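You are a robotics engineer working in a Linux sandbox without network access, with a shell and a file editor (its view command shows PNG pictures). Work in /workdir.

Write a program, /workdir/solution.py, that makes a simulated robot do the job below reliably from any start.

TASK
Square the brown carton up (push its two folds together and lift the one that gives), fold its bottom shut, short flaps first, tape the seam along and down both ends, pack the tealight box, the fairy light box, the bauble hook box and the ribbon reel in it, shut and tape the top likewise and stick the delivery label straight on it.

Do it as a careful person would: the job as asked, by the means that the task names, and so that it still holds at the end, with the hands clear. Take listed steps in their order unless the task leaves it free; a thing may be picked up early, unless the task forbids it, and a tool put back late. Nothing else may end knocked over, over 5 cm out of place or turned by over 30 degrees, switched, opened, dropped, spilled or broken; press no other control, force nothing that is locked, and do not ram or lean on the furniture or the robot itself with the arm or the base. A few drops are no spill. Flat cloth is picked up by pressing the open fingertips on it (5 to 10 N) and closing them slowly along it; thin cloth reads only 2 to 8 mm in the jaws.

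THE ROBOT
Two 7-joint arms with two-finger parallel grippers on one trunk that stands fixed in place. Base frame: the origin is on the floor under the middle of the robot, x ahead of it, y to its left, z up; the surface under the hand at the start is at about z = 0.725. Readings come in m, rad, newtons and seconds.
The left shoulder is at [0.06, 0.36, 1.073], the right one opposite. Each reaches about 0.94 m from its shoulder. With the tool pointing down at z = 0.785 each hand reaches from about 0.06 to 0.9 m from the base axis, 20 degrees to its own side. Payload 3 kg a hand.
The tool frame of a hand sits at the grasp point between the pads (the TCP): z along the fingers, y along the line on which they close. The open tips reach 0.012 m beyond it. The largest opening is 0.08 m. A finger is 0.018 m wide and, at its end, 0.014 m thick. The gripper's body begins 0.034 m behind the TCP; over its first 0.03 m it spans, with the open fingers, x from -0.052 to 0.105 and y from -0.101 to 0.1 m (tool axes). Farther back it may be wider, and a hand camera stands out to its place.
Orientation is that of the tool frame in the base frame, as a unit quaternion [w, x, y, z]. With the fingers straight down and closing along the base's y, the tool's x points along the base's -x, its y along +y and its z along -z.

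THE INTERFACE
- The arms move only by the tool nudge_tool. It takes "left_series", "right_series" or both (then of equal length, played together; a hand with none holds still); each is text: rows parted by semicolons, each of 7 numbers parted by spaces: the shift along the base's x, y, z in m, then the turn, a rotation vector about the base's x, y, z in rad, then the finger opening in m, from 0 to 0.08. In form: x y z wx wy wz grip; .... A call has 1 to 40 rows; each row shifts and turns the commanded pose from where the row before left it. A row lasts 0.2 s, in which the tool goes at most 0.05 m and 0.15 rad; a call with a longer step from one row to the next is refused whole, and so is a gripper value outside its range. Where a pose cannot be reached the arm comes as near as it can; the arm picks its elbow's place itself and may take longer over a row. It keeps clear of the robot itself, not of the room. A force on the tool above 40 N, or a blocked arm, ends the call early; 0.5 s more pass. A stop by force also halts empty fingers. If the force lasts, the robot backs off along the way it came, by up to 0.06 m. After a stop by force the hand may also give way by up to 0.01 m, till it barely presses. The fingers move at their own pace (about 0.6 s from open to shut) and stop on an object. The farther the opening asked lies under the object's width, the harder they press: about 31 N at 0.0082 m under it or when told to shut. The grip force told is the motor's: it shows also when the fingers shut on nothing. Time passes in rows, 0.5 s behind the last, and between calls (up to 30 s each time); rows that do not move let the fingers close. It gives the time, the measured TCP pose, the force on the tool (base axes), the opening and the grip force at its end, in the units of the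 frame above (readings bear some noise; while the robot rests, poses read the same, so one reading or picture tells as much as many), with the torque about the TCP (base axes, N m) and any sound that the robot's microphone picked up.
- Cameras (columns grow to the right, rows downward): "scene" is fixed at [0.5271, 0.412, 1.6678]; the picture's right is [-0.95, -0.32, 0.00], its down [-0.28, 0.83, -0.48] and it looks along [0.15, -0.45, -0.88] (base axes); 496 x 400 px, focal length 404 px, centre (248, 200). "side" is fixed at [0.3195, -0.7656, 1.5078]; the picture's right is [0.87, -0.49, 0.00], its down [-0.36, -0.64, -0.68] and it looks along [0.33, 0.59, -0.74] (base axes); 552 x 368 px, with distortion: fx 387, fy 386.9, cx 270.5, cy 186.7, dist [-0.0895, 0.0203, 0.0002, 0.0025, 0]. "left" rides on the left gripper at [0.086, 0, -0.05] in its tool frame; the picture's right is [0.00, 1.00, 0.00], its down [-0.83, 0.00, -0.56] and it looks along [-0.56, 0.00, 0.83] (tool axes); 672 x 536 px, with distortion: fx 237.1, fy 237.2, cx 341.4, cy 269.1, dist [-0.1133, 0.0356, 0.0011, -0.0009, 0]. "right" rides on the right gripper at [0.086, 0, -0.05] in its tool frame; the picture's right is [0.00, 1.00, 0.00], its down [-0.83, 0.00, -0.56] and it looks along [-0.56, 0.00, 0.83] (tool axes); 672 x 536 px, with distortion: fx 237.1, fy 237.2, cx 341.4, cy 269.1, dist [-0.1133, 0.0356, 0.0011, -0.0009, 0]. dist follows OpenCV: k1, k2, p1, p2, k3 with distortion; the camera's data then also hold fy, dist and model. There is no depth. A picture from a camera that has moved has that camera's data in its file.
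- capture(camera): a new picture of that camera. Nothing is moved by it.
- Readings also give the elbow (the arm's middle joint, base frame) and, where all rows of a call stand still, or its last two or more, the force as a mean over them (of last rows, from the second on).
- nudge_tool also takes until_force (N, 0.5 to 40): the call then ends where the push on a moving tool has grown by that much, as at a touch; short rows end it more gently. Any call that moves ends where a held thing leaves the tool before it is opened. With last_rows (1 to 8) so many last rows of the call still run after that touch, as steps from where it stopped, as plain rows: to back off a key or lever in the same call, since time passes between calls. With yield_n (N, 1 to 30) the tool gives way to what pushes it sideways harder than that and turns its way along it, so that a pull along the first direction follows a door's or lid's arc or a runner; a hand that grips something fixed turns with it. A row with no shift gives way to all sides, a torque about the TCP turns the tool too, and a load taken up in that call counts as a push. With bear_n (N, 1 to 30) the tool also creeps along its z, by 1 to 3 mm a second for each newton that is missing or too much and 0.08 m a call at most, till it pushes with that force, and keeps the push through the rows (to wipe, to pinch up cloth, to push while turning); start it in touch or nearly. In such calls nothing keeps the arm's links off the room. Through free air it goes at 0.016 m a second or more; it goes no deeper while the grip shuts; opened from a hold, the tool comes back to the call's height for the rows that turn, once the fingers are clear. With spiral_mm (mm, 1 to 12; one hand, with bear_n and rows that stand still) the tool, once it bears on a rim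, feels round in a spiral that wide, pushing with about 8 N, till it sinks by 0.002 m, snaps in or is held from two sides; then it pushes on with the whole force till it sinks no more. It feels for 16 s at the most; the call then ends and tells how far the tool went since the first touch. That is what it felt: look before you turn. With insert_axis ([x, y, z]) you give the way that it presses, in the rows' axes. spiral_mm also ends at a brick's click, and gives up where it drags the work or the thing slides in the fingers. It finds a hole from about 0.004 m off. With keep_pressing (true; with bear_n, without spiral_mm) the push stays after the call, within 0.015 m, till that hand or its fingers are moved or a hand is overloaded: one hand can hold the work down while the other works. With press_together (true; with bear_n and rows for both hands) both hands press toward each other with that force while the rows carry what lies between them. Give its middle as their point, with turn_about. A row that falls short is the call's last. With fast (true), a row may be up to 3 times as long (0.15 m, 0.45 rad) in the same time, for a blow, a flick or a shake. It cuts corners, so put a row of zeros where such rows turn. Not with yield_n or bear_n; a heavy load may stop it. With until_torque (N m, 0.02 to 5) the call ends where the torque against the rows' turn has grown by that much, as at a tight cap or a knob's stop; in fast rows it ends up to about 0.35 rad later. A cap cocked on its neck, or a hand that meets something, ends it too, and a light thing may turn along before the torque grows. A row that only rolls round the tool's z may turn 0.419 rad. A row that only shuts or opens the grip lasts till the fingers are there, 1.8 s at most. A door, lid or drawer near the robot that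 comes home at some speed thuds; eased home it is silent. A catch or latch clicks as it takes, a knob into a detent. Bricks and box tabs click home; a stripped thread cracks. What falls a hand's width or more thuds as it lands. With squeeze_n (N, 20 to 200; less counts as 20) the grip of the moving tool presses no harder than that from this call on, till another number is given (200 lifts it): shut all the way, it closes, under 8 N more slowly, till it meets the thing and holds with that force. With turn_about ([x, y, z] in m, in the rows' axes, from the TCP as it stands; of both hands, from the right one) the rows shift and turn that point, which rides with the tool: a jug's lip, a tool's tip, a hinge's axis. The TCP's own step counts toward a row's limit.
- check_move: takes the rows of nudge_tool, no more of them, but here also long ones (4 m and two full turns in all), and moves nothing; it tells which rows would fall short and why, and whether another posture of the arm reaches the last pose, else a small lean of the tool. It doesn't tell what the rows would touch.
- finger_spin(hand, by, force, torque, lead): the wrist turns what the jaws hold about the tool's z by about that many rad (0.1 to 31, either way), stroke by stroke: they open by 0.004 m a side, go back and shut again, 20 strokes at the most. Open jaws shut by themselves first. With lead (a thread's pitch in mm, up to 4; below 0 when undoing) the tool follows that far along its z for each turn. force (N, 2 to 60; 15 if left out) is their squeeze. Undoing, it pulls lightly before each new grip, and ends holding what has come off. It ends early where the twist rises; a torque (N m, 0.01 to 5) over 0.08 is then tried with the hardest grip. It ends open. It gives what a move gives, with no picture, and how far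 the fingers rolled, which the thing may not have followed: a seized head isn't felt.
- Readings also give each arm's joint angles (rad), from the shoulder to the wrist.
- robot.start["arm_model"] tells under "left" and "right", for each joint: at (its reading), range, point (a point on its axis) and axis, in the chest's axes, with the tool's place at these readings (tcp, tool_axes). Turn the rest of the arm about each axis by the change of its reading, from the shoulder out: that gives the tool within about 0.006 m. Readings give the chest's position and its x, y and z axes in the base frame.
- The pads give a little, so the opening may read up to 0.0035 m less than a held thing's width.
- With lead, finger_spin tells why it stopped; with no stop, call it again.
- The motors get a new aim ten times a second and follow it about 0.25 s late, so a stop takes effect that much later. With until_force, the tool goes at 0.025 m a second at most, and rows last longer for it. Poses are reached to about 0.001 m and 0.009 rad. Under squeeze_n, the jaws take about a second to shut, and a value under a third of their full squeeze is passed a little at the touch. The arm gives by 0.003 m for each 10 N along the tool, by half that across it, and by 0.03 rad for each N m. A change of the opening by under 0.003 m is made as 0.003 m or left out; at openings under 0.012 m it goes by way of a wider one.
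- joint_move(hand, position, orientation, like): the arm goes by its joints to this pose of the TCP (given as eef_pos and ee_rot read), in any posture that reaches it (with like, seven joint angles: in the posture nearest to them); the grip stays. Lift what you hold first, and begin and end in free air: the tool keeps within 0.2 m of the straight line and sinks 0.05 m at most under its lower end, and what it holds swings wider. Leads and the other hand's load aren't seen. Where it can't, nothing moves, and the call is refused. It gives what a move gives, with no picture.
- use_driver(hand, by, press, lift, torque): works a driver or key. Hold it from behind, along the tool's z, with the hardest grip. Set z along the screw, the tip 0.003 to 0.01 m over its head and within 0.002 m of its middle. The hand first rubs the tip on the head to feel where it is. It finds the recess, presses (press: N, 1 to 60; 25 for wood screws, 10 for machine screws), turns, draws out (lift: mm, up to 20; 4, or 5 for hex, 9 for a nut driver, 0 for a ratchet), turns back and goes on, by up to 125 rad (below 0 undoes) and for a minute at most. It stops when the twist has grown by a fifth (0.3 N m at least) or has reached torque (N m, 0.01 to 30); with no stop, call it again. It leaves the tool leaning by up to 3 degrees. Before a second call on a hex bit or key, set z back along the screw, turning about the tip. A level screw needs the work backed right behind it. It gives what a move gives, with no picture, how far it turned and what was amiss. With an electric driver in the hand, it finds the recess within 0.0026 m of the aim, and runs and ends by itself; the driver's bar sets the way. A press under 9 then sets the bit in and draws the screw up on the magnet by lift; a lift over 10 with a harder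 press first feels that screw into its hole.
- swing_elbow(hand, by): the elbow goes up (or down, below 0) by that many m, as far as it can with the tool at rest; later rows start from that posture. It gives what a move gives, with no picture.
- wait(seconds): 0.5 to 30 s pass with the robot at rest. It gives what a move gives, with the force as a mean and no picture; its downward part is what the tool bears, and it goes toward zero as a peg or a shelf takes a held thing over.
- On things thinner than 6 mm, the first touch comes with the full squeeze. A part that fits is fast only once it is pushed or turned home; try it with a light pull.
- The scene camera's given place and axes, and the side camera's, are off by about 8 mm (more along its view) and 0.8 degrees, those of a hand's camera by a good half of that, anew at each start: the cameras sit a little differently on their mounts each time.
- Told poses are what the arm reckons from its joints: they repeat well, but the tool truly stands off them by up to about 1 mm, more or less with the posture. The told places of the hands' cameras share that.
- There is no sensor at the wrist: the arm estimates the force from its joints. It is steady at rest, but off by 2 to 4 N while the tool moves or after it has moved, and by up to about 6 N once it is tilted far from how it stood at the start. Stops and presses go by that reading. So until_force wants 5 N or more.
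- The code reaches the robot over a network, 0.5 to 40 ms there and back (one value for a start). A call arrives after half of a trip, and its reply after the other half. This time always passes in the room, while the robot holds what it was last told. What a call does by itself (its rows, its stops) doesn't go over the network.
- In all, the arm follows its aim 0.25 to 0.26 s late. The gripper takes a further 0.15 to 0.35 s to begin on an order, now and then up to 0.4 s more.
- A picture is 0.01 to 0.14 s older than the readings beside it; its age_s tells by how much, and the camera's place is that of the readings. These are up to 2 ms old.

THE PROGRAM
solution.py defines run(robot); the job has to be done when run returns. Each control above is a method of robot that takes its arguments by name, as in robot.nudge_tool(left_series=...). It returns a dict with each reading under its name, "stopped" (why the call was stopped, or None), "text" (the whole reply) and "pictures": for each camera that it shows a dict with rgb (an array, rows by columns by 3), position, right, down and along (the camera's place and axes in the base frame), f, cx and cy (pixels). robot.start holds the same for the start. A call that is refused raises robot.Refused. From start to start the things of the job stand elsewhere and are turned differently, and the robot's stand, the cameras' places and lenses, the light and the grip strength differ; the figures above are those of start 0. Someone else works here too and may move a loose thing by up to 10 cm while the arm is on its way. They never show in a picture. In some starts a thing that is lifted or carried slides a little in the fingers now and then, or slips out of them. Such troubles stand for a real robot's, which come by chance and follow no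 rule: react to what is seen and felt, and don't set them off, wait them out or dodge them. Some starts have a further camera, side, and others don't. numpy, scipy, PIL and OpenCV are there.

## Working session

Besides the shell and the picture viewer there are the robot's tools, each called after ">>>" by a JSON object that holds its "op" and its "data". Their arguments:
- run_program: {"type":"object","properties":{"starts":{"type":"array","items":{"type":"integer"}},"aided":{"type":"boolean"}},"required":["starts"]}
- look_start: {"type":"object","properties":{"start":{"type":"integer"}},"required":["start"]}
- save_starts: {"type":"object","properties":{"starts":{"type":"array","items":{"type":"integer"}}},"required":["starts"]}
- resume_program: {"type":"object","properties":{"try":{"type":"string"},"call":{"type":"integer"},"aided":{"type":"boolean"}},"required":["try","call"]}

Start 0 reads:
time: 0.0
left_eef_pos: [0.5141, 0.2141, 1.0003]
left_ee_rot: [0.0, -0.001, 1.0, 0.0]
left_ft_force: [0.0, 0.0, 0.0]
left_moment: [0.0, 0.0, 0.0]
left_width: 0.08
left_finger_force: 0.0
left_joint angles: [0.223, -0.119, 0.087, 2.403, 0.014, 0.857, 0.302]
left_elbow: [0.1022, 0.3431, 1.3972]
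right_eef_pos: [0.5857, -0.3109, 1.0464]
right_ee_rot: [0.0, 0.001, 1.0, 0.0]
right_ft_force: [0.0, 0.0, 0.0]
right_moment: [0.0, 0.0, 0.0]
right_width: 0.08
right_finger_force: 0.0
right_joint angles: [0.068, -0.033, 0.024, 2.175, 0.002, 1.0, 0.093]
right_elbow: [0.132, -0.353, 1.3919]
chest position: [0.0, -0.0001, 1.073]
chest axes: [[1.0, 0.0, 0.0], [0.0, 1.0, 0.0], [0.0, 0.0, 1.0]]
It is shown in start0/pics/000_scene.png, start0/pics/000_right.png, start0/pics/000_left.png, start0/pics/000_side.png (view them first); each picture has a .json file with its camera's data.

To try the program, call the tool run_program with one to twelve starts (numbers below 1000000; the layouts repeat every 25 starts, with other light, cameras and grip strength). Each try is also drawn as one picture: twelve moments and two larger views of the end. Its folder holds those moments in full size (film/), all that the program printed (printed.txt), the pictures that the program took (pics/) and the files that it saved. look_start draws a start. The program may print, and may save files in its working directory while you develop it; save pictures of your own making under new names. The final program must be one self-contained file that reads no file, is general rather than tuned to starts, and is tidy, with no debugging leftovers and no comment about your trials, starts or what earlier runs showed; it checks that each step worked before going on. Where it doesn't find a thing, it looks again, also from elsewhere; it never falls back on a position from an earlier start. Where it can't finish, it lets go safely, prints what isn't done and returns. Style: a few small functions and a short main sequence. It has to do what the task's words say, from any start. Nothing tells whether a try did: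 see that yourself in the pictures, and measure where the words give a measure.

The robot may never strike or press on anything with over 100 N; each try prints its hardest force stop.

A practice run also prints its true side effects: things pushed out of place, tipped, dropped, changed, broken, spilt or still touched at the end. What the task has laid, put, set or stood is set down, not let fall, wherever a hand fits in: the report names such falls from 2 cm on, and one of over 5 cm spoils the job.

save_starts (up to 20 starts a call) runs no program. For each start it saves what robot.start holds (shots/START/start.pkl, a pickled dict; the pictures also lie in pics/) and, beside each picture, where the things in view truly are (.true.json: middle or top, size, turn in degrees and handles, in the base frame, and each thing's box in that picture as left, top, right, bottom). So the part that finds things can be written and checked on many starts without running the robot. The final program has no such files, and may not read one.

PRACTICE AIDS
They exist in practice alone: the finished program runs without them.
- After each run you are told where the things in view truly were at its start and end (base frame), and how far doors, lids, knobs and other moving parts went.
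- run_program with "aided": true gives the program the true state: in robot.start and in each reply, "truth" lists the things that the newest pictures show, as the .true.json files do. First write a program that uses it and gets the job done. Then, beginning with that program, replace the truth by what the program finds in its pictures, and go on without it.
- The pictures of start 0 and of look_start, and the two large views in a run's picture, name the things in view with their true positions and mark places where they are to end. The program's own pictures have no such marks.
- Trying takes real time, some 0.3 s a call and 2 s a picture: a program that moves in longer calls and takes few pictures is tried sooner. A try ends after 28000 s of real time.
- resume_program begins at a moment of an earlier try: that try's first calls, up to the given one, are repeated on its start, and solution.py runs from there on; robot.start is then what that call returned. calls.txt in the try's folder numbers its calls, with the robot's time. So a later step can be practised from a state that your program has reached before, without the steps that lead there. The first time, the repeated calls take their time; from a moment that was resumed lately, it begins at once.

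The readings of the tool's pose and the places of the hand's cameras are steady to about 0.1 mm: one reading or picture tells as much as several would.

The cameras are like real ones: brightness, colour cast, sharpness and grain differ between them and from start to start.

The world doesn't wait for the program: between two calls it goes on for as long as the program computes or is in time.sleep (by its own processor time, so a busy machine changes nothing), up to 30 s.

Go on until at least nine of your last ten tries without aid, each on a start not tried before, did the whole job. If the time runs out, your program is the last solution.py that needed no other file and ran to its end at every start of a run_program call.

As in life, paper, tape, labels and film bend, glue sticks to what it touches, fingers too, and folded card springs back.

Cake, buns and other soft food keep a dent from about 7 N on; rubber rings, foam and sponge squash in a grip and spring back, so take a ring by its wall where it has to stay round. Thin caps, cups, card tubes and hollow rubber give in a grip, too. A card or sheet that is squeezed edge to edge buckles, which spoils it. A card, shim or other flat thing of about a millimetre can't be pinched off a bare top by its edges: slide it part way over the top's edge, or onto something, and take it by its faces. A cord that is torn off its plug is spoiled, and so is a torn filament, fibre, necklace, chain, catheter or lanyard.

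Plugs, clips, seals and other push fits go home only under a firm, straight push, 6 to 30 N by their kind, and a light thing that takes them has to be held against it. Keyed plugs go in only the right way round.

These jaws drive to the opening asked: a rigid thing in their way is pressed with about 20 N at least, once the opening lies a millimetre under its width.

```bash
cd /workdir; ls -laR . | head -50; cat start0/pics/*.json; nproc; free -g; python3 -V; pip list 2>/dev/null
```

```text
.:
total 16
drwxr-xr-x  4 agent agent 4096 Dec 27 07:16 .
drwxr-xr-x 22 root  root  4096 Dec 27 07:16 ..
drwxr-xr-x  2 agent agent 4096 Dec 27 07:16 pics
drwxr-xr-x  3 agent agent 4096 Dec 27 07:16 start0

./pics:
total 8
drwxr-xr-x 2 agent agent 4096 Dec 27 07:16 .
drwxr-xr-x 4 agent agent 4096 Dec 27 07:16 ..

./start0:
total 12
drwxr-xr-x 3 agent agent 4096 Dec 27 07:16 .
drwxr-xr-x 4 agent agent 4096 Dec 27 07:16 ..
drwxr-xr-x 2 agent agent 4096 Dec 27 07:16 pics

./start0/pics:
total 1632
drwxr-xr-x 2 agent agent   4096 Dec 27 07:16 .
drwxr-xr-x 3 agent agent   4096 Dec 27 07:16 ..
-rw-r--r-- 1 agent agent    273 Jan  1  1970 000_left.json
-rw-r--r-- 1 agent agent 497280 Jan  1  1970 000_left.png
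-rw-r--r-- 1 agent agent    271 Jan  1  1970 000_right.json
-rw-r--r-- 1 agent agent 496542 Jan  1  1970 000_right.png
-rw-r--r-- 1 agent agent    197 Jan  1  1970 000_scene.json
-rw-r--r-- 1 agent agent 324877 Jan  1  1970 000_scene.png
-rw-r--r-- 1 agent agent    277 Jan  1  1970 000_side.json
-rw-r--r-- 1 agent agent 317115 Jan  1  1970 000_side.png
{"position": [0.4275, 0.2135, 1.0514], "right": [-0.0012, 1.0, 0.0004], "down": [0.8268, 0.0009, 0.5626], "along": [0.5626, 0.001, -0.8268], "f": 237.1, "cx": 341.4, "cy": 269.1, "fy": 237.2, "dist": [-0.1133, 0.0356, 0.0011, -0.0009, 0], "model": "radial", "age_s": 0.024}{"position": [0.4997, -0.3106, 1.0966], "right": [0.0009, 1.0, 0.0007], "down": [0.8264, -0.0011, 0.5631], "along": [0.5631, 0.0, -0.8264], "f": 237.1, "cx": 341.4, "cy": 269.1, "fy": 237.2, "dist": [-0.1133, 0.0356, 0.0011, -0.0009, 0], "model": "radial", "age_s": 0.03}{"position": [0.5271, 0.412, 1.6678], "right": [-0.9476, -0.3195, 0.0], "down": [-0.2808, 0.8328, -0.4772], "along": [0.1524, -0.4521, -0.8788], "f": 403.6, "cx": 248.0, "cy": 200.0, "age_s": 0.02}{"position": [0.3195, -0.7656, 1.5078], "right": [0.8713, -0.4907, 0.0], "down": [-0.3615, -0.6419, -0.6762], "along": [0.3318, 0.5892, -0.7367], "f": 387.0, "cx": 270.5, "cy": 186.7, "fy": 386.9, "dist": [-0.0895, 0.0203, 0.0002, 0.0025, 0], "model": "radial", "age_s": 0.036}2
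               total        used        free      shared  buff/cache   available
Mem:               3           0           3           0           0           3
Swap:              0           0           0
Python 3.13.15
```

View /workdir/start0/pics/000_scene.png

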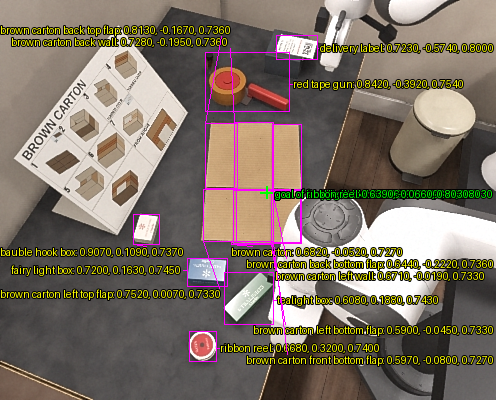

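View /workdir/start0/pics/000_side.png

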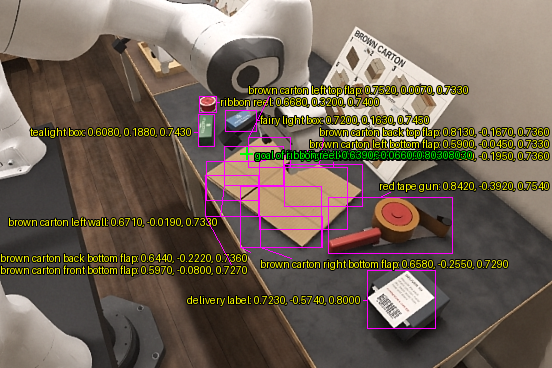

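View /workdir/start0/pics/000_left.png

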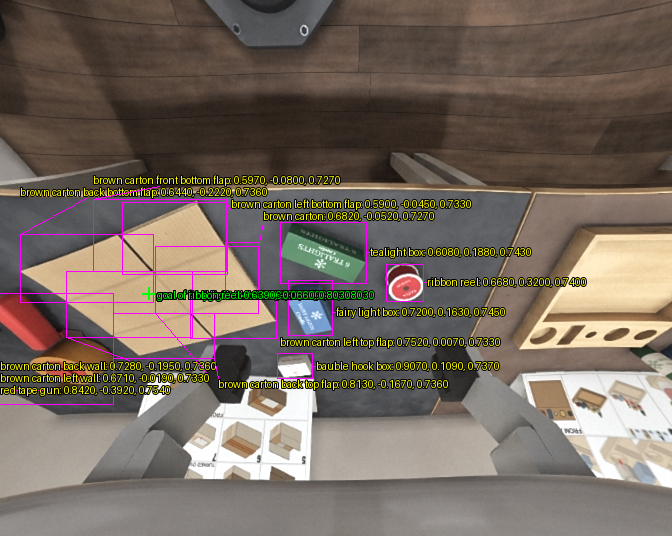

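View /workdir/start0/pics/000_right.png

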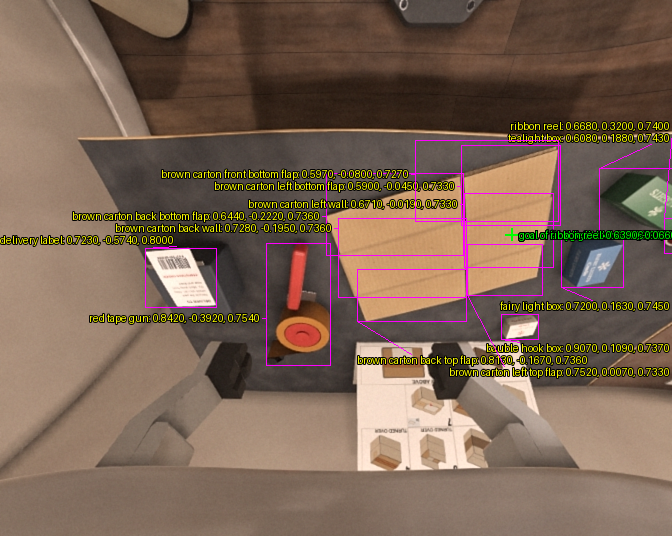

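>>> {"op": "save_starts", "data": {"starts": [0,1,2,3,4,5,6,7,8,9,10,11,12]}}

```text
shots/0: start.pkl, pics/000_scene.true.json, pics/000_right.true.json, pics/000_left.true.json, pics/000_side.true.json
shots/1: start.pkl, pics/000_scene.true.json, pics/000_right.true.json, pics/000_left.true.json, pics/000_side.true.json
shots/2: start.pkl, pics/000_scene.true.json, pics/000_right.true.json, pics/000_left.true.json, pics/000_side.true.json
shots/3: start.pkl, pics/000_scene.true.json, pics/000_right.true.json, pics/000_left.true.json, pics/000_side.true.json
shots/4: start.pkl, pics/000_scene.true.json, pics/000_right.true.json, pics/000_left.true.json, pics/000_side.true.json
shots/5: start.pkl, pics/000_scene.true.json, pics/000_right.true.json, pics/000_left.true.json, pics/000_side.true.json
shots/6: start.pkl, pics/000_scene.true.json, pics/000_right.true.json, pics/000_left.true.json, pics/000_side.true.json
shots/7: start.pkl, pics/000_scene.true.json, pics/000_right.true.json, pics/000_left.true.json, pics/000_side.true.json
shots/8: start.pkl, pics/000_scene.true.json, pics/000_right.true.json, pics/000_left.true.json, pics/000_side.true.json
shots/9: start.pkl, pics/000_scene.true.json, pics/000_right.true.json, pics/000_left.true.json, pics/000_side.true.json
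shots/10: start.pkl, pics/000_scene.true.json, pics/000_right.true.json, pics/000_left.true.json, pics/000_side.true.json
shots/11: start.pkl, pics/000_scene.true.json, pics/000_right.true.json, pics/000_left.true.json, pics/000_side.true.json
shots/12: start.pkl, pics/000_scene.true.json, pics/000_right.true.json, pics/000_left.true.json, pics/000_side.true.json
```

```bash
cd /workdir; ls -R shots | head -40; python3 -c "
import numpy, scipy, cv2, PIL; print(numpy.__version__, scipy.__version__, cv2.__version__, PIL.__version__)"; python3 -c "import matplotlib; print(matplotlib.__version__)"; python3 -c "import mujoco"
```

```text
shots:
0
1
10
11
12
2
3
4
5
6
7
8
9

shots/0:
pics
start.pkl

shots/0/pics:
000_left.json
000_left.png
000_left.true.json
000_right.json
000_right.png
000_right.true.json
000_scene.json
000_scene.png
000_scene.true.json
000_side.json
000_side.png
000_side.true.json

shots/1:
pics
start.pkl

shots/1/pics:
000_left.json
000_left.png
2.3.5 1.16.1 4.12.0 12.3.0Traceback (most recent call last):
  File "<string>", line 1, in <module>
    import matplotlib; print(matplotlib.__version__)
    ^^^^^^^^^^^^^^^^^
ModuleNotFoundError: No module named 'matplotlib'
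```

```bash
cd /workdir; python3 -c "
import json,pickle
d=json.load(open('shots/0/pics/000_scene.true.json'))
for t in (d if isinstance(d,list) else [d]): print(json.dumps(t))
s=pickle.load(open('shots/0/start.pkl','rb'))
for k,v in s.items():
    if k=='pictures':
        for c,p in v.items(): print(c,{a:(b if a!='rgb' else b.shape) for a,b in p.items()})
    else: print(k,v)
"
```

```text
{"time_s": 0.0, "things": [{"name": "brown carton", "centre": [0.682, -0.052, 0.727], "size": [0.22, 0.101, 0.004], "yaw": -72.0, "tilt": 0, "foot_top_z": [0.725, 0.728], "box": [231, 241, 273, 244]}, {"name": "tealight box", "centre": [0.608, 0.188, 0.743], "size": [0.118, 0.042, 0.036], "yaw": -115.0, "tilt": 0, "foot_top_z": [0.725, 0.761], "box": [224, 272, 273, 324]}, {"name": "brown carton inside", "top": [0.639, -0.066, 0.803], "size": [0.208, 0.138], "yaw": -72.0}, {"name": "fairy light box", "centre": [0.72, 0.163, 0.745], "size": [0.085, 0.05, 0.04], "yaw": 15.0, "tilt": 0, "foot_top_z": [0.725, 0.765], "box": [187, 258, 227, 286]}, {"name": "bauble hook box", "centre": [0.907, 0.109, 0.737], "size": [0.065, 0.045, 0.025], "yaw": -79.0, "tilt": 0, "foot_top_z": [0.725, 0.75], "box": [133, 214, 159, 244]}, {"name": "ribbon reel", "centre": [0.668, 0.32, 0.74], "size": [0.056, 0.056, 0.03], "yaw": -57.0, "tilt": 0, "foot_top_z": [0.725, 0.755], "box": [189, 331, 216, 361]}, {"name": "delivery label", "centre": [0.723, -0.574, 0.8], "size": [0.076, 0.114, 0.0], "yaw": -86.0, "tilt": 0, "foot_top_z": [0.799, 0.801], "box": [276, 35, 317, 59]}, {"name": "brown carton back bottom flap", "centre": [0.644, -0.222, 0.736], "handles": [[0.627, -0.266, 0.736]], "moves": "turns", "axis": [0.31, -0.95, 0.0], "pivot": [0.68, -0.211, 0.736], "now": 0.0, "shut_open": [90.0, 0.0], "box":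 [272, 124, 301, 190]}, {"name": "brown carton right bottom flap", "centre": [0.658, -0.255, 0.729], "handles": [[0.623, -0.241, 0.729]], "moves": "turns", "axis": [-0.31, 0.95, -0.03], "pivot": [0.695, -0.243, 0.729], "now": -0.0, "shut_open": [90.0, 0.0]}, {"name": "brown carton back wall", "centre": [0.728, -0.195, 0.736], "moves": "turns", "axis": [-0.95, -0.31, 0.0], "pivot": [0.762, -0.299, 0.734], "now": 178.0, "shut_open": [90.0, 0.0], "box": [234, 122, 273, 190]}, {"name": "brown carton left bottom flap", "centre": [0.59, -0.045, 0.733], "handles": [[0.569, -0.077, 0.734]], "moves": "turns", "axis": [0.31, -0.95, 0.03], "pivot": [0.626, -0.034, 0.733], "now": 0.0, "shut_open": [90.0, 0.0], "box": [271, 190, 300, 242]}, {"name": "brown carton left wall", "centre": [0.671, -0.019, 0.733], "moves": "turns", "axis": [-0.95, -0.31, 0.0], "pivot": [0.694, -0.09, 0.734], "now": 2.0, "shut_open": [90.0, 0.0], "box": [233, 189, 271, 243]}, {"name": "brown carton front bottom flap", "centre": [0.597, -0.08, 0.727], "handles": [[0.558, -0.055, 0.727]], "moves": "turns", "axis": [-0.31, 0.95, 0.0], "pivot": [0.634, -0.068, 0.727], "now": 0.0, "shut_open": [90.0, 0.0], "box": [273, 189, 301, 243]}, {"name": "brown carton back top flap", "centre": [0.813, -0.167, 0.736], "handles": [[0.841, -0.158, 0.736]], "moves": "turns", "axis": [-0.31, 0.95, 0.0], "pivot": [0.776, -0.179, 0.736], "now": 0.0, "shut_open": [90.0, 0.0], "box": [205, 123, 237, 188]}, {"name": "brown carton left top flap", "centre": [0.752, 0.007, 0.733], "handles": [[0.78, 0.017, 0.733]], "moves": "turns", "axis": [-0.31, 0.95, -0.03], "pivot": [0.715, -0.004, 0.733], "now": 0.0, "shut_open": [90.0, 0.0], "box": [203, 189, 236, 241]}, {"name": "red tape gun", "centre": [0.842, -0.392, 0.754], "size": [0.307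, 0.125, 0.058], "yaw": -12.0, "tilt": 0, "foot_top_z": [0.725, 0.783], "handles": [[0.747, -0.39, 0.754]], "box": [205, 52, 289, 111]}]}
stopped None
text time: 0.0
left_eef_pos: [0.5141, 0.2141, 1.0003]
left_ee_rot: [0.0, -0.001, 1.0, 0.0]
left_ft_force: [0.0, 0.0, 0.0]
left_moment: [0.0, 0.0, 0.0]
left_width: 0.08
left_finger_force: 0.0
left_joint angles: [0.223, -0.119, 0.087, 2.403, 0.014, 0.857, 0.302]
left_elbow: [0.1022, 0.3431, 1.3972]
right_eef_pos: [0.5857, -0.3109, 1.0464]
right_ee_rot: [0.0, 0.001, 1.0, 0.0]
right_ft_force: [0.0, 0.0, 0.0]
right_moment: [0.0, 0.0, 0.0]
right_width: 0.08
right_finger_force: 0.0
right_joint angles: [0.068, -0.033, 0.024, 2.175, 0.002, 1.0, 0.093]
right_elbow: [0.132, -0.353, 1.3919]
chest position: [0.0, -0.0001, 1.073]
chest axes: [[1.0, 0.0, 0.0], [0.0, 1.0, 0.0], [0.0, 0.0, 1.0]]
time 0.0
left_eef_pos [0.5141, 0.2141, 1.0003]
left_ee_rot [0.0, -0.001, 1.0, 0.0]
left_ft_force [0.0, 0.0, 0.0]
left_moment [0.0, 0.0, 0.0]
left_width 0.08
left_finger_force 0.0
left_joint angles [0.223, -0.119, 0.087, 2.403, 0.014, 0.857, 0.302]
left_elbow [0.1022, 0.3431, 1.3972]
right_eef_pos [0.5857, -0.3109, 1.0464]
right_ee_rot [0.0, 0.001, 1.0, 0.0]
right_ft_force [0.0, 0.0, 0.0]
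right_moment [0.0, 0.0, 0.0]
right_width 0.08
right_finger_force 0.0
right_joint angles [0.068, -0.033, 0.024, 2.175, 0.002, 1.0, 0.093]
right_elbow [0.132, -0.353, 1.3919]
chest position [0.0, -0.0001, 1.073]
chest axes [[1.0, 0.0, 0.0], [0.0, 1.0, 0.0], [0.0, 0.0, 1.0]]
scene {'position': array([0.5271, 0.412 , 1.6678]), 'right': array([-0.9476, -0.3195,  0.    ]), 'down': array([-0.2808,  0.8328, -0.4772]), 'along': array([ 0.1524, -0.4521, -0.8788]), 'f': 403.6, 'cx': 248.0, 'cy': 200.0, 'age_s': 0.02, 'rgb': (400, 496, 3)}
right {'position': array([ 0.4997, -0.3106,  1.0966]), 'right': array([9.e-04, 1.e+00, 7.e-04]), 'down': array([ 0.8264, -0.0011,  0.5631]), 'along': array([ 0.5631,  0.    , -0.8264]), 'f': 237.1, 'cx': 341.4, 'cy': 269.1, 'fy': 237.2, 'dist': array([-0.1133,  0.0356,  0.0011, -0.0009,  0.    ]), 'model': 'radial', 'age_s': 0.03, 'rgb': (536, 672, 3)}
left {'position': array([0.4275, 0.2135, 1.0514]), 'right': array([-1.2e-03,  1.0e+00,  4.0e-04]), 'down': array([0.8268, 0.0009, 0.5626]), 'along': array([ 0.5626,  0.001 , -0.8268]), 'f': 237.1, 'cx': 341.4, 'cy': 269.1, 'fy': 237.2, 'dist': array([-0.1133,  0.0356,  0.0011, -0.0009,  0.    ]), 'model': 'radial', 'age_s': 0.024, 'rgb': (536, 672, 3)}
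side {'position': array([ 0.3195, -0.7656,  1.5078]), 'right': array([ 0.8713, -0.4907,  0.    ]), 'down': array([-0.3615, -0.6419, -0.6762]), 'along': array([ 0.3318,  0.5892, -0.7367]), 'f': 387.0, 'cx': 270.5, 'cy': 186.7, 'fy': 386.9, 'dist': array([-0.0895,  0.0203,  0.0002,  0.0025,  0.    ]), 'model': 'radial', 'age_s': 0.036, 'rgb': (368, 552, 3)}
arm_model {'left': {'at': [0.22305, -0.11851, 0.08727, 2.40297, 0.01361, 0.85731, 0.30177], 'range': [[-2.86234, 2.86234], [-1.72788, 1.72788], [-2.86234, 2.86234], [0.10472, 3.03687], [-2.86234, 2.86234], [-0.57596, 3.12414], [-3.64774, 2.07694]], 'point': [[0.06, 0.36, 0.0], [0.06, 0.36, 0.0], [0.0236, 0.3683, 0.3138], [0.1016, 0.3432, 0.3235], [0.43, 0.2401, 0.1344], [0.43, 0.2401, 0.1344], [0.514, 0.2141, 0.0273]], 'axis': [[0.0, 0.0, -1.0], [0.2212, 0.9752, 0.0], [0.1153, -0.0262, -0.993], [0.3048, 0.9524, 0.0103], [-0.7218, 0.2239, 0.6549], [0.2964, 0.9551, 0.0], [0.0005, -0.0002, 1.0]], 'slides': [False, False, False, False, False, False, False], 'tcp': [0.5139, 0.2141, -0.0727], 'tool_axes': [[-1.0, -0.0009, 0.0005], [-0.0009, 1.0, 0.0002], [-0.0005, 0.0002, -1.0]]}, 'right': {'at': [0.06859, -0.03264, 0.02443, 2.17433, 0.00157, 0.9999, 0.0932], 'range': [[-2.86234, 2.86234], [-1.72788, 1.72788], [-2.86234, 2.86234], [0.10472, 3.03687], [-2.86234, 2.86234], [-0.57596, 3.12414], [-3.64774, 2.07694]], 'point': [[0.06, -0.36, 0.0], [0.06, -0.36, 0.0], [0.0497, -0.3607, 0.3158], [0.1318, -0.3531, 0.3185], [0.4979, -0.319, 0.1804], [0.4979, -0.319, 0.1804], [0.5856, -0.3109, 0.0734]], 'axis': [[0.0, 0.0, 1.0], [-0.0685, 0.9977, 0.0], [-0.0325, -0.0022, 0.9995], [-0.0928, 0.9957, -0.0008], [0.8378, 0.0777, -0.5404], [-0.0919, 0.9958, 0.0006], [0.0, 0.0006, -1.0]], 'slides': [False, False, False, False, False, False, False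], 'tcp': [0.5856, -0.3108, -0.0266], 'tool_axes': [[-1.0, 0.0012, 0.0], [0.0012, 1.0, 0.0006], [0.0, 0.0006, -1.0]]}}
```

```bash
cd /workdir; mkdir -p v; python3 -c "
from PIL import Image
import glob
W=Image.new('RGB',(496*4,400*3))
for i in range(12):
    W.paste(Image.open(f'shots/{i}/pics/000_scene.png').resize((496,400)),((i%4)*496,(i//4)*400))
W.save('v/a.png')
"
```

```text
(no output)
```

View /workdir/v/a.png

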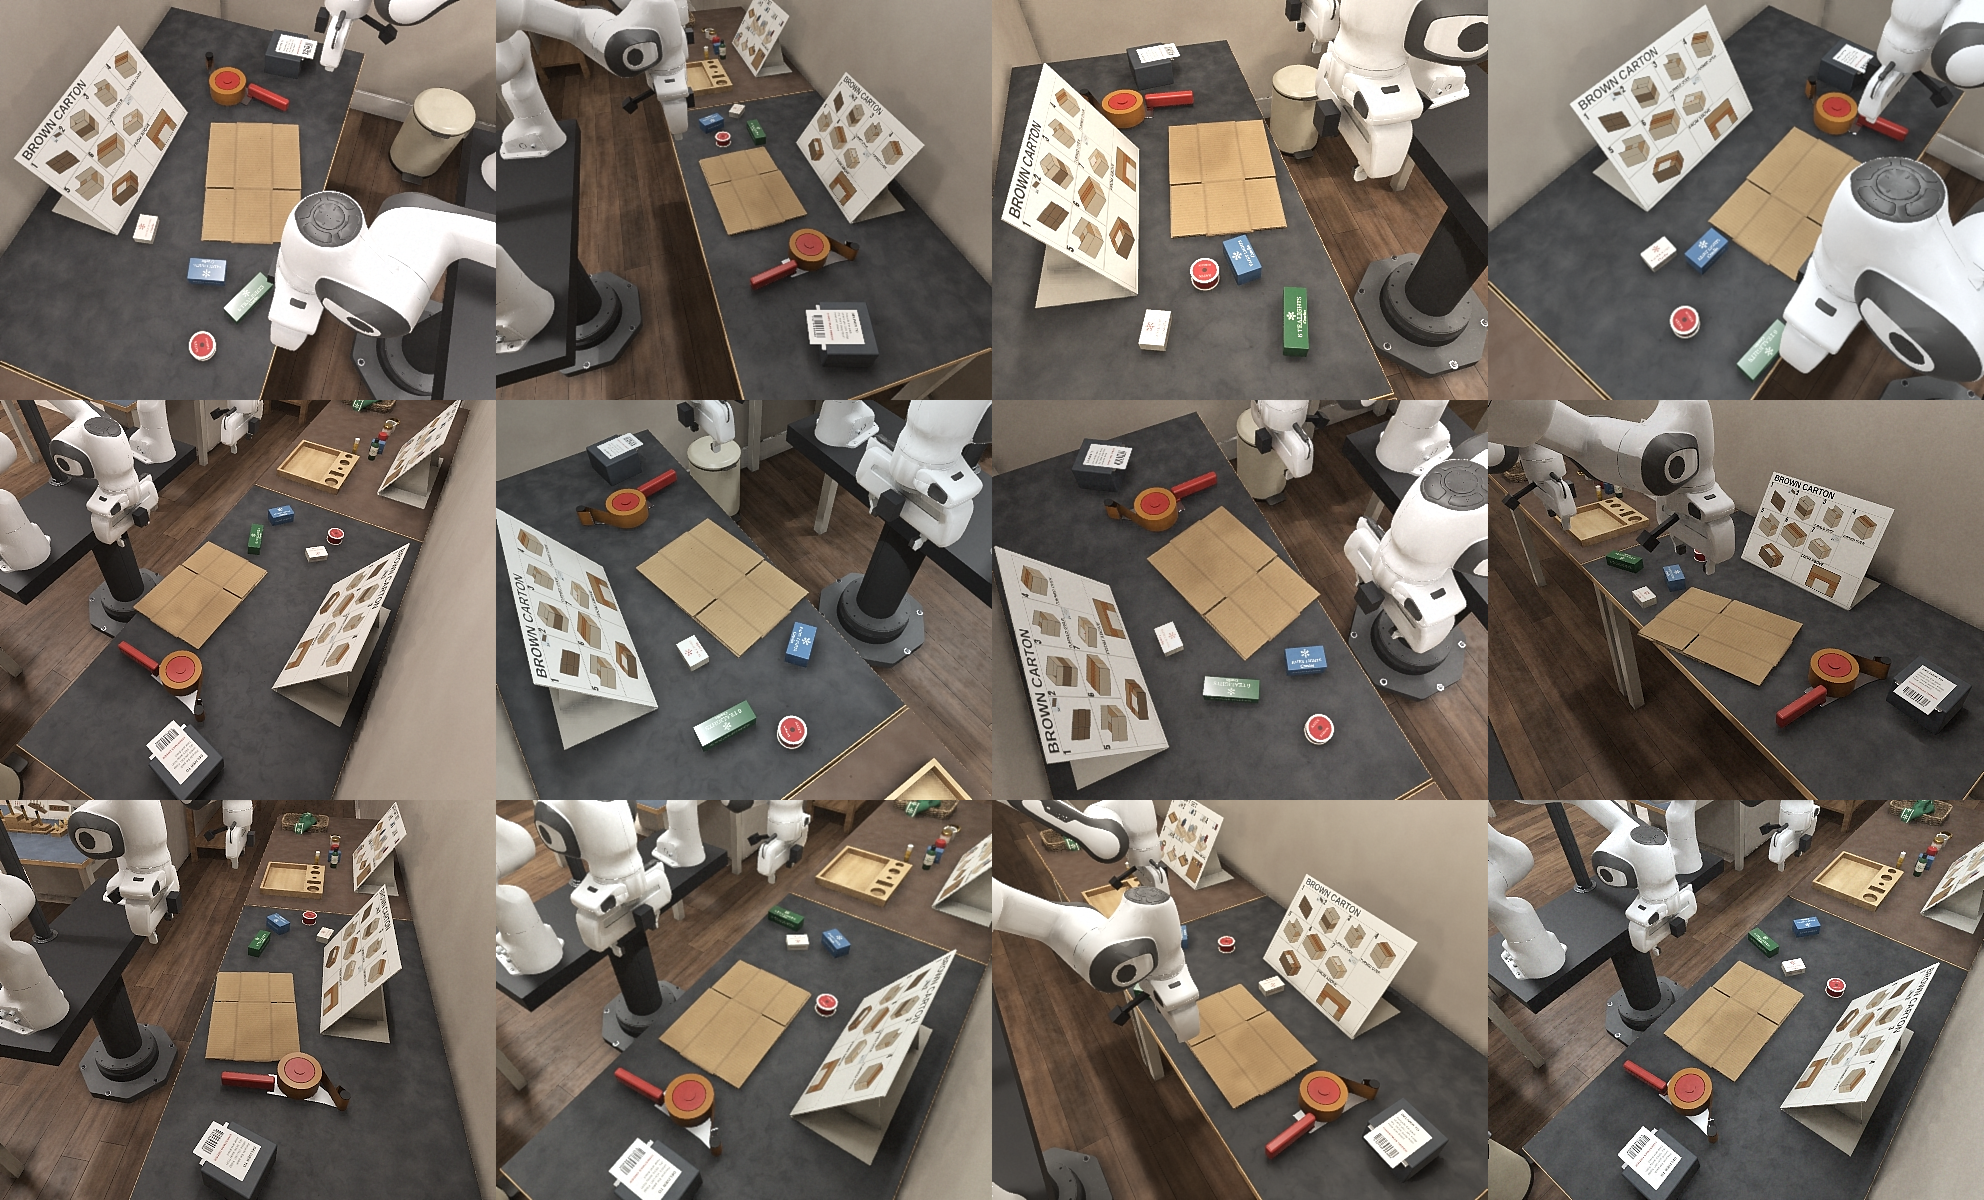

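>>> {"op": "save_starts", "data": {"starts": [13,14,15,16,17,18,19,20,21,22,23,24]}}

```text
shots/13: start.pkl, pics/000_scene.true.json, pics/000_right.true.json, pics/000_left.true.json, pics/000_side.true.json
shots/14: start.pkl, pics/000_scene.true.json, pics/000_right.true.json, pics/000_left.true.json, pics/000_side.true.json
shots/15: start.pkl, pics/000_scene.true.json, pics/000_right.true.json, pics/000_left.true.json, pics/000_side.true.json
shots/16: start.pkl, pics/000_scene.true.json, pics/000_right.true.json, pics/000_left.true.json, pics/000_side.true.json
shots/17: start.pkl, pics/000_scene.true.json, pics/000_right.true.json, pics/000_left.true.json, pics/000_side.true.json
shots/18: start.pkl, pics/000_scene.true.json, pics/000_right.true.json, pics/000_left.true.json, pics/000_side.true.json
shots/19: start.pkl, pics/000_scene.true.json, pics/000_right.true.json, pics/000_left.true.json, pics/000_side.true.json
shots/20: start.pkl, pics/000_scene.true.json, pics/000_right.true.json, pics/000_left.true.json, pics/000_side.true.json
shots/21: start.pkl, pics/000_scene.true.json, pics/000_right.true.json, pics/000_left.true.json, pics/000_side.true.json
shots/22: start.pkl, pics/000_scene.true.json, pics/000_right.true.json, pics/000_left.true.json, pics/000_side.true.json
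shots/23: start.pkl, pics/000_scene.true.json, pics/000_right.true.json, pics/000_left.true.json, pics/000_side.true.json
shots/24: start.pkl, pics/000_scene.true.json, pics/000_right.true.json, pics/000_left.true.json, pics/000_side.true.json
```

```bash
cd /workdir; cat > tab.py <<'E'
import json,pickle,glob
for i in range(25):
    T={}
    for f in glob.glob(f'shots/{i}/pics/*.true.json'):
        for t in json.load(open(f))['things']: T[t['name']]=t
    s=pickle.load(open(f'shots/{i}/start.pkl','rb'))
    o=f'{i:2d} '
    for n in ['brown carton','red tape gun','delivery label','tealight box','fairy light box','bauble hook box','ribbon reel']:
        t=T.get(n)
        o+= f"{n[:3]} {t['centre'][0]:.2f},{t['centre'][1]:.2f},{t['yaw']:.0f}|" if t else n[:3]+' none|'
    print(o, T['brown carton']['size'],T['brown carton']['foot_top_z'][0], len(s['pictures']))
    if i<25: 
        sz={n:T[n]['size'] for n in T if 'size' in T[n]}
        if i==0: sz0=sz
        for n in sz:
            if sz[n]!=sz0.get(n): print('   ',n,sz[n])
E
python3 tab.py
```

```text
 0 bro 0.68,-0.05,-72|red 0.84,-0.39,-12|del 0.72,-0.57,-86|tea 0.61,0.19,-115|fai 0.72,0.16,15|bau 0.91,0.11,-79|rib 0.67,0.32,-57| [0.22, 0.101, 0.004] 0.725 4
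 1 bro 0.72,-0.01,-88|red none|del 0.74,-0.63,-107|tea 0.83,0.18,-91|fai 0.68,0.29,-162|bau 0.81,0.36,52|rib 0.70,0.18,64| [0.22, 0.101, 0.004] 0.725 4
 2 bro 0.69,-0.10,-98|red none|del 0.76,-0.65,-84|tea 0.64,0.24,-108|fai 0.70,0.09,-83|bau 0.89,0.19,-109|rib 0.78,0.10,-10| [0.22, 0.101, 0.004] 0.725 4
 3 bro 0.70,-0.02,-90|red 0.72,-0.38,5|del 0.80,-0.55,-90|tea 0.55,0.25,84|fai 0.77,0.15,-94|bau 0.85,0.22,-100|rib 0.71,0.30,-17| [0.22, 0.101, 0.004] 0.725 4
 4 bro 0.65,-0.11,-96|red 0.72,-0.48,-4|del 0.88,-0.64,-104|tea 0.69,0.09,111|fai 0.71,0.25,48|bau 0.90,0.13,-139|rib 0.93,0.25,-41| [0.22, 0.101, 0.004] 0.725 4
 5 bro 0.70,0.03,-78|red 0.77,-0.41,10|del 0.72,-0.61,-83|tea 0.91,0.28,-5|fai 0.67,0.21,38|bau 0.88,0.10,-91|rib 0.81,0.36,74| [0.22, 0.101, 0.004] 0.725 4
 6 bro 0.66,-0.13,-73|red 0.74,-0.48,3|del 0.84,-0.66,-124|tea 0.81,0.06,-30|fai 0.63,0.07,159|bau 0.88,-0.11,89|rib 0.68,0.21,-162| [0.22, 0.101, 0.004] 0.725 4
 7 bro 0.69,-0.05,-70|red none|del 0.88,-0.59,-90|tea 0.68,0.34,114|fai 0.75,0.15,-110|bau 0.63,0.13,-94|rib 0.91,0.23,-49| [0.22, 0.101, 0.004] 0.725 4
 8 bro 0.66,-0.16,-81|red none|del 0.70,-0.69,-108|tea 0.63,0.10,77|fai 0.68,0.24,135|bau 0.87,0.20,73|rib 0.80,0.31,147| [0.22, 0.101, 0.004] 0.725 4
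 9 bro 0.70,-0.12,-90|red 0.72,-0.48,5|del 0.80,-0.65,-90|tea 0.60,0.23,-2|fai 0.79,0.21,-32|bau 0.69,0.15,-144|rib 0.88,-0.04,-20| [0.22, 0.101, 0.004] 0.725 4
10 bro 0.70,-0.12,-90|red 0.72,-0.48,5|del 0.80,-0.65,-90|tea 0.58,0.08,-46|fai 0.77,0.29,66|bau 0.90,-0.08,174|rib 0.89,0.17,135| [0.22, 0.101, 0.004] 0.725 4
11 bro 0.70,-0.07,-90|red none|del 0.80,-0.59,-90|tea 0.60,0.15,-17|fai 0.68,0.30,-131|bau 0.74,0.11,51|rib 0.90,0.11,29| [0.22, 0.101, 0.004] 0.725 4
12 bro 0.66,-0.01,-83|red 0.73,-0.41,9|del 0.75,-0.59,-97|tea 0.61,0.29,-156|fai 0.83,0.15,-121|bau 0.86,-0.05,-133|rib 0.76,0.27,-65| [0.22, 0.101, 0.004] 0.725 4
13 bro 0.69,-0.11,-83|red 0.76,-0.44,3|del 0.88,-0.60,-108|tea 0.69,0.23,125|fai 0.91,0.27,-13|bau 0.68,0.10,146|rib 0.84,0.06,-133| [0.22, 0.101, 0.004] 0.725 4
14 bro 0.68,-0.01,-92|red none|del 0.91,-0.59,-87|tea 0.60,0.18,62|fai 0.87,0.19,168|bau 0.86,0.01,7|rib 0.75,0.19,165| [0.22, 0.101, 0.004] 0.725 4
15 bro 0.69,-0.06,-70|red none|del 0.80,-0.62,-117|tea 0.64,0.27,-41|fai 0.82,0.32,35|bau 0.71,0.14,117|rib 0.94,0.25,80| [0.22, 0.101, 0.004] 0.725 4
16 bro 0.67,-0.10,-74|red 0.70,-0.45,2|del 0.83,-0.66,-69|tea 0.61,0.10,-28|fai 0.70,0.23,105|bau 0.59,0.27,30|rib 0.79,0.11,152| [0.22, 0.101, 0.004] 0.725 4
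17 bro 0.65,-0.07,-82|red 0.83,-0.43,2|del 0.89,-0.62,-105|tea 0.69,0.26,-172|fai 0.87,0.33,-11|bau 0.92,0.18,25|rib 0.76,0.14,-106| [0.22, 0.101, 0.004] 0.725 4
18 bro 0.70,-0.12,-90|red none|del 0.80,-0.65,-90|tea 0.57,0.19,88|fai 0.69,0.22,-19|bau 0.78,0.29,-85|rib 0.82,0.06,21| [0.22, 0.101, 0.004] 0.725 4
19 bro 0.72,-0.11,-75|red none|del 0.79,-0.70,-71|tea 0.69,0.10,149|fai 0.87,0.07,130|bau 0.72,0.23,42|rib 0.88,0.27,176| [0.22, 0.101, 0.004] 0.725 4
20 bro 0.71,-0.15,-115|red none|del 0.86,-0.66,-94|tea 0.78,0.07,-92|fai 0.74,0.22,-150|bau 0.61,0.07,55|rib 0.86,0.24,118| [0.22, 0.101, 0.004] 0.725 4
21 bro 0.66,-0.14,-75|red 0.71,-0.48,26|del 0.71,-0.71,-71|tea 0.62,0.19,171|fai 0.66,0.09,-53|bau 0.81,0.00,-107|rib 0.77,0.18,-128| [0.22, 0.101, 0.004] 0.725 4
22 bro 0.72,-0.10,-90|red 0.76,-0.48,0|del 0.80,-0.66,-101|tea 0.64,0.17,5|fai 0.72,0.09,3|bau 0.90,0.09,151|rib 0.60,0.06,-159| [0.22, 0.101, 0.004] 0.725 4
23 bro 0.70,-0.05,-75|red none|del 0.73,-0.64,-78|tea 0.69,0.16,-128|fai 0.90,0.33,-43|bau 0.84,0.20,-99|rib 0.76,0.33,-84| [0.22, 0.101, 0.004] 0.725 4
24 bro 0.68,-0.08,-80|red 0.84,-0.44,3|del 0.82,-0.60,-95|tea 0.70,0.33,-105|fai 0.84,0.04,-63|bau 0.81,0.34,-67|rib 0.79,0.19,-11| [0.22, 0.101, 0.004] 0.725 4
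```

```bash
cd /workdir; mkdir -p dev; cat > dev/base.py <<'E'
import time
import numpy as np
import cv2
from scipy.spatial.transform import Rotation as Rot

def quat_R(q):
    return Rot.from_quat([q[1], q[2], q[3], q[0]]).as_matrix()

def R_quat(R):
    x, y, z, w = Rot.from_matrix(R).as_quat()
    return [w, x, y, z]

def rot(axis, deg):
    axis = np.asarray(axis, float)
    return Rot.from_rotvec(axis / np.linalg.norm(axis) * np.radians(deg)).as_matrix()

X, Y, Z = np.eye(3)
DOWN = np.diag([-1.0, 1.0, -1.0])

class Bot:
    def __init__(s, robot):
        s.r = robot
        s.last = robot.start
        s.grip = {h: robot.start[h + '_width'] for h in ('left', 'right')}
    def pos(s, h): return np.array(s.last[h + '_eef_pos'])
    def R(s, h): return quat_R(s.last[h + '_ee_rot'])
    def F(s, h): return np.array(s.last[h + '_ft_force'])
    def rows(s, h, way, step=0.05, turn=0.14):
        p, R = s.pos(h), s.R(h)
        out = []
        for w in way:
            p1 = p if w[0] is None else np.array(w[0], float)
            R1 = R if len(w) < 2 or w[1] is None else w[1]
            if len(w) > 2 and w[2] is not None: s.grip[h] = w[2]
            rv = Rot.from_matrix(R1 @ R.T).as_rotvec()
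            n = max(1, int(np.ceil(max(np.linalg.norm(p1 - p) / (step * .98), np.linalg.norm(rv) / turn))))
            out += [np.r_[(p1 - p) / n, rv / n, s.grip[h]]] * n
            p, R = p1, R1
        return out
    def play(s, rows, **kw):
        n = max(len(v) for v in rows.values())
        for h, v in rows.items():
            v += [np.r_[np.zeros(6), s.grip[h]]] * (n - len(v))
        for i in range(0, n, 40):
            a = {h + '_series': '; '.join(' '.join(f'{x:.5f}' for x in r) for r in v[i:i + 40]) for h, v in rows.items()}
            s.last = s.r.nudge_tool(**a, **kw)
            if s.last['stopped']:
                print('   stopped:', s.last['stopped'])
                break
        return s.last
    def go(s, h, p=None, R=None, g=None, step=0.05, **kw):
        return s.play({h: s.rows(h, [(p, R, g)], step)}, **kw)
    def snap(s, cam, name=None):
        pic = s.r.capture(camera=cam)['pictures'][cam]
        if name:
            import pickle
            cv2.imwrite(name + '.png', pic['rgb'][..., ::-1])
            pickle.dump(dict(pic), open(name + '.pkl', 'wb'))
        return pic
    def say(s, tag=''):
        o = tag + f" t={s.last['time']:.1f}"
        for h in ('left', 'right'):
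            o += f" | {h[0]} p={np.round(s.pos(h), 4)} F={np.round(s.F(h), 1)} w={s.last[h + '_width']:.4f}"
        print(o)
E
cat > dev/e1.py <<'E'
def look_pose(target, dirn, dist, right=None):
    """tool pose such that the camera looks along dirn at the target from dist"""
    a = np.array(dirn, float); a /= np.linalg.norm(a)
    r = np.array(right if right is not None else Y, float); r = r - a * (r @ a); r /= np.linalg.norm(r)
    d = np.cross(a, r)
    C = np.c_[r, d, a]
    Ct = np.c_[[0, 1, 0], [-0.8268, 0, -0.5626], [-0.5626, 0, 0.8268]]
    R = C @ Ct.T
    return np.array(target) - a * dist - R @ np.array([0.086, 0, -0.05]), R

def run(robot):
    b = Bot(robot)
    t0 = time.time()
    r = b.go('left', b.pos('left') + [0, 0.05, 0.05])
    print(r['text']); print(list(r.keys())); print(type(r['pictures']), list(r['pictures'].keys()), time.time() - t0)
    gun = np.array([0.85, -0.39, 0.76])
    for i, (tg, d, dist, rt) in enumerate([
        ([1.1, -0.15, 0.9], [1, 0, -0.75], 0.28, None),
        (gun, [0.05, 0, -1], 0.24, None),
        (gun + [0.08, -0.02, 0], [0.2, 0, -1], 0.17, None),
        ([0.723, -0.574, 0.8], [0.05, 0, -1], 0.2, None),
        ([0.70, -0.574, 0.79], [1, 0, -0.6], 0.2, None),
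        ([0.7, -0.12, 0.73], [0.05, 0, -1], 0.3, None),
        ([0.6, -0.15, 0.73], [1, 0, -0.7], 0.2, None),
        ]):
        p, R = look_pose(tg, d, dist, rt)
        b.go('right', p, R)
        b.say(f'{i} {p.round(3)}')
        b.snap('right', f'look{i}')
    print(time.time() - t0)
E
cat dev/base.py dev/e1.py > solution.py
```

```text
(no output)
```

>>> {"op": "run_program", "data": {"starts": [0], "aided": true}}

```text
start 0: the program ran to its end; ended at 17 s after 15 calls; force stops 0; side effects: none; picture: runs/003_start0/film.png
truly, at the start (base frame, m): brown carton middle [0.682, -0.052, 0.727], turned -72.0 degrees; tealight box middle [0.608, 0.188, 0.743], turned -115.0 degrees; brown carton inside top [0.639, -0.066, 0.803], turned -72.0 degrees; fairy light box middle [0.72, 0.163, 0.745], turned 15.0 degrees; bauble hook box middle [0.907, 0.109, 0.737], turned -79.0 degrees; ribbon reel middle [0.668, 0.32, 0.74], turned -57.0 degrees; delivery label middle [0.723, -0.574, 0.8], turned -86.0 degrees; brown carton back bottom flap middle [0.644, -0.222, 0.736], turned to 0.0 degrees (shut 90.0, open 0.0); brown carton right bottom flap middle [0.658, -0.255, 0.729], turned to -0.0 degrees (shut 90.0, open 0.0); brown carton back wall middle [0.728, -0.195, 0.736], turned to 178.0 degrees (shut 90.0, open 0.0); brown carton left bottom flap middle [0.59, -0.045, 0.733], turned to 0.0 degrees (shut 90.0, open 0.0); brown carton left wall middle [0.671, -0.019, 0.733], turned to 2.0 degrees (shut 90.0, open 0.0); brown carton front bottom flap middle [0.597, -0.08, 0.727], turned to 0.0 degrees (shut 90.0, open 0.0); brown carton back top flap middle [0.813, -0.167, 0.736], turned to 0.0 degrees (shut 90.0, open 0.0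); brown carton left top flap middle [0.752, 0.007, 0.733], turned to 0.0 degrees (shut 90.0, open 0.0); red tape gun middle [0.842, -0.392, 0.754], turned -12.0 degrees
truly, at the end (base frame, m): brown carton middle [0.682, -0.052, 0.727], turned -72.0 degrees; tealight box middle [0.608, 0.188, 0.743], turned -115.0 degrees; brown carton inside top [0.639, -0.066, 0.803], turned -72.0 degrees; fairy light box middle [0.72, 0.163, 0.745], turned 15.0 degrees; bauble hook box middle [0.907, 0.109, 0.737], turned -79.0 degrees; ribbon reel middle [0.668, 0.32, 0.74], turned -57.0 degrees; delivery label middle [0.723, -0.574, 0.8], turned -86.0 degrees; brown carton front bottom flap middle [0.597, -0.08, 0.727], turned to 0.0 degrees (shut 90.0, open 0.0); brown carton left bottom flap middle [0.59, -0.045, 0.733], turned to 0.0 degrees (shut 90.0, open 0.0); brown carton back bottom flap middle [0.644, -0.222, 0.736], turned to 0.0 degrees (shut 90.0, open 0.0); brown carton right bottom flap middle [0.658, -0.255, 0.729], turned to -0.0 degrees (shut 90.0, open 0.0); brown carton left wall middle [0.671, -0.019, 0.733], turned to 2.0 degrees (shut 90.0, open 0.0); brown carton back wall middle [0.728, -0.195, 0.736], turned to 178.0 degrees (shut 90.0, open 0.0); brown carton front top flap middle [0.766, -0.025, 0.727], turned to 0.0 degrees (shut 90.0, open 0.0); brown carton left top flap middle [0.752, 0.007, 0.733], turned to 0.0 degrees (shut 90.0, open 0.0); brown carton back top flap middle [0.813, -0.167, 0.736], turned to 0.0 degrees (shut 90.0, open 0.0)
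truly, parts that move: brown carton back bottom flap turns from 90 (shut) to 0 (open) degrees: 0 at the start, 0 to 0 on the way, 0 at the end; brown carton right bottom flap turns from 90 (shut) to 0 (open) degrees: -0 at the start, -0 to -0 on the way, -0 at the end; brown carton back wall turns from 90 (shut) to 0 (open) degrees: 178 at the start, 178 to 178 on the way, 178 at the end; brown carton left bottom flap turns from 90 (shut) to 0 (open) degrees: 0 at the start, 0 to 0 on the way, 0 at the end; brown carton left wall turns from 90 (shut) to 0 (open) degrees: 2 at the start, 2 to 2 on the way, 2 at the end; brown carton front bottom flap turns from 90 (shut) to 0 (open) degrees: 0 at the start, 0 to 0 on the way, 0 at the end; brown carton back top flap turns from 90 (shut) to 0 (open) degrees: 0 at the start, 0 to 0 on the way, 0 at the end; brown carton left top flap turns from 90 (shut) to 0 (open) degrees: 0 at the start, 0 to 0 on the way, 0 at the end
time: 1.7
left_eef_pos: [0.5138, 0.2634, 1.0504]
left_ee_rot: [0.0, -0.001, 1.0, 0.0]
left_ft_force: [-0.6, -1.7, 0.2]
left_moment: [0.11, -0.29, -0.25]
left_width: 0.08
left_finger_force: 0.0
left_joint angles: [0.178, -0.225, 0.03, 2.377, 0.007, 0.99, 0.204]
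left_elbow: [0.0699, 0.3559, 1.3991]
right_eef_pos: [0.5857, -0.3107, 1.0465]
right_ee_rot: [0.0, 0.0, 1.0, 0.0]
right_ft_force: [-0.6, 0.6, -0.8]
right_moment: [-0.02, 0.04, -0.03]
right_width: 0.08
right_finger_force: 0.1
right_joint angles: [0.068, -0.033, 0.024, 2.175, 0.002, 1.0, 0.093]
right_elbow: [0.132, -0.353, 1.3919]
left joints allow a turn about the tool's z of: [4.014, -1.92]
chest position: [0.0, -0.0001, 1.073]
chest axes: [[1.0, 0.0, 0.0], [0.0, 1.0, 0.0], [0.0, 0.0, 1.0]]
['stopped', 'text', 'time', 'left_eef_pos', 'left_ee_rot', 'left_ft_force', 'left_moment', 'left_width', 'left_finger_force', 'left_joint angles', 'left_elbow', 'right_eef_pos', 'right_ee_rot', 'right_ft_force', 'right_moment', 'right_width', 'right_finger_force', 'right_joint angles', 'right_elbow', "left joints allow a turn about the tool's z of", 'chest position', 'chest axes', 'truth', 'pictures']
<class 'dict'> [] 1.829000473022461
0 [ 0.974 -0.15   1.049] t=4.1 | l p=[0.514  0.2633 1.0503] F=[-0.7 -1.3  0.8] w=0.0800 | r p=[ 0.8813 -0.1876  1.048 ] F=[ 1.4  0.7 -1.4] w=0.0800
1 [ 0.885 -0.39   0.912] t=4.9 | l p=[0.514  0.2632 1.0503] F=[-0.7 -1.2  0.8] w=0.0800 | r p=[ 0.8808 -0.1915  1.0458] F=[ 0.9  0.  -1.8] w=0.0800
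2 [ 0.956 -0.41   0.847] t=5.7 | l p=[0.514  0.2633 1.0503] F=[-0.7 -1.2  0.8] w=0.0800 | r p=[ 0.8794 -0.1932  1.0435] F=[ 1.2 -0.1 -1.3] w=0.0800
3 [ 0.76  -0.574  0.912] t=7.8 | l p=[0.514  0.2632 1.0503] F=[-0.5 -1.2  0.7] w=0.0800 | r p=[ 0.8092 -0.4156  0.9664] F=[ 1.3  0.  -4.4] w=0.0800
4 [ 0.628 -0.574  0.884] t=10.4 | l p=[0.5142 0.2635 1.0502] F=[-0.3 -1.1  0.6] w=0.0800 | r p=[ 0.6275 -0.5736  0.8844] F=[ 0.9  2.4 -3. ] w=0.0800
5 [ 0.732 -0.12   0.942] t=13.5 | l p=[0.5141 0.2635 1.0504] F=[ 0.  -1.1  0.2] w=0.0800 | r p=[ 0.7261 -0.147   0.9381] F=[ 0.4 -1.7 -1.7] w=0.0800
6 [ 0.534 -0.15   0.828] t=16.8 | l p=[0.5141 0.2634 1.0505] F=[ 0.2 -0.5 -0.1] w=0.0800 | r p=[ 0.5347 -0.1504  0.8284] F=[0.8 0.7 1. ] w=0.0800
32.15305542945862
```

```bash
cd /workdir; ls runs/003_start0 runs/003_start0/*/; cat runs/003_start0/calls.txt | cut -c1-250
```

```text
runs/003_start0:
calls.txt
film
film.png
look0.pkl
look0.png
look1.pkl
look1.png
look2.pkl
look2.png
look3.pkl
look3.png
look4.pkl
look4.png
look5.pkl
look5.png
look6.pkl
look6.png
pics
printed.txt
solution.py

runs/003_start0/film/:
00_0s.png
01_0s.png
02_6s.png
03_6s.png
04_6s.png
05_6s.png
06_13s.png
07_13s.png
08_13s.png
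09_13s.png
10_17s.png
11_17s.png

runs/003_start0/pics/:
000_left.json
000_left.png
000_right.json
000_right.png
000_scene.json
000_scene.png
000_side.json
000_side.png
003_right.json
003_right.png
005_right.json
005_right.png
008_right.json
008_right.png
010_right.json
010_right.png
012_right.json
012_right.png
015_right.json
015_right.png
017_right.json
017_right.png
1 1.7 s nudge_tool
2 4.1 s nudge_tool
3 4.1 s capture
4 4.9 s nudge_tool
5 4.9 s capture
6 5.7 s nudge_tool
7 5.7 s capture
8 7.8 s nudge_tool
9 7.9 s capture
10 10.4 s nudge_tool
11 10.5 s capture
12 13.5 s nudge_tool
13 13.5 s capture
14 16.8 s nudge_tool
15 16.8 s capture
```

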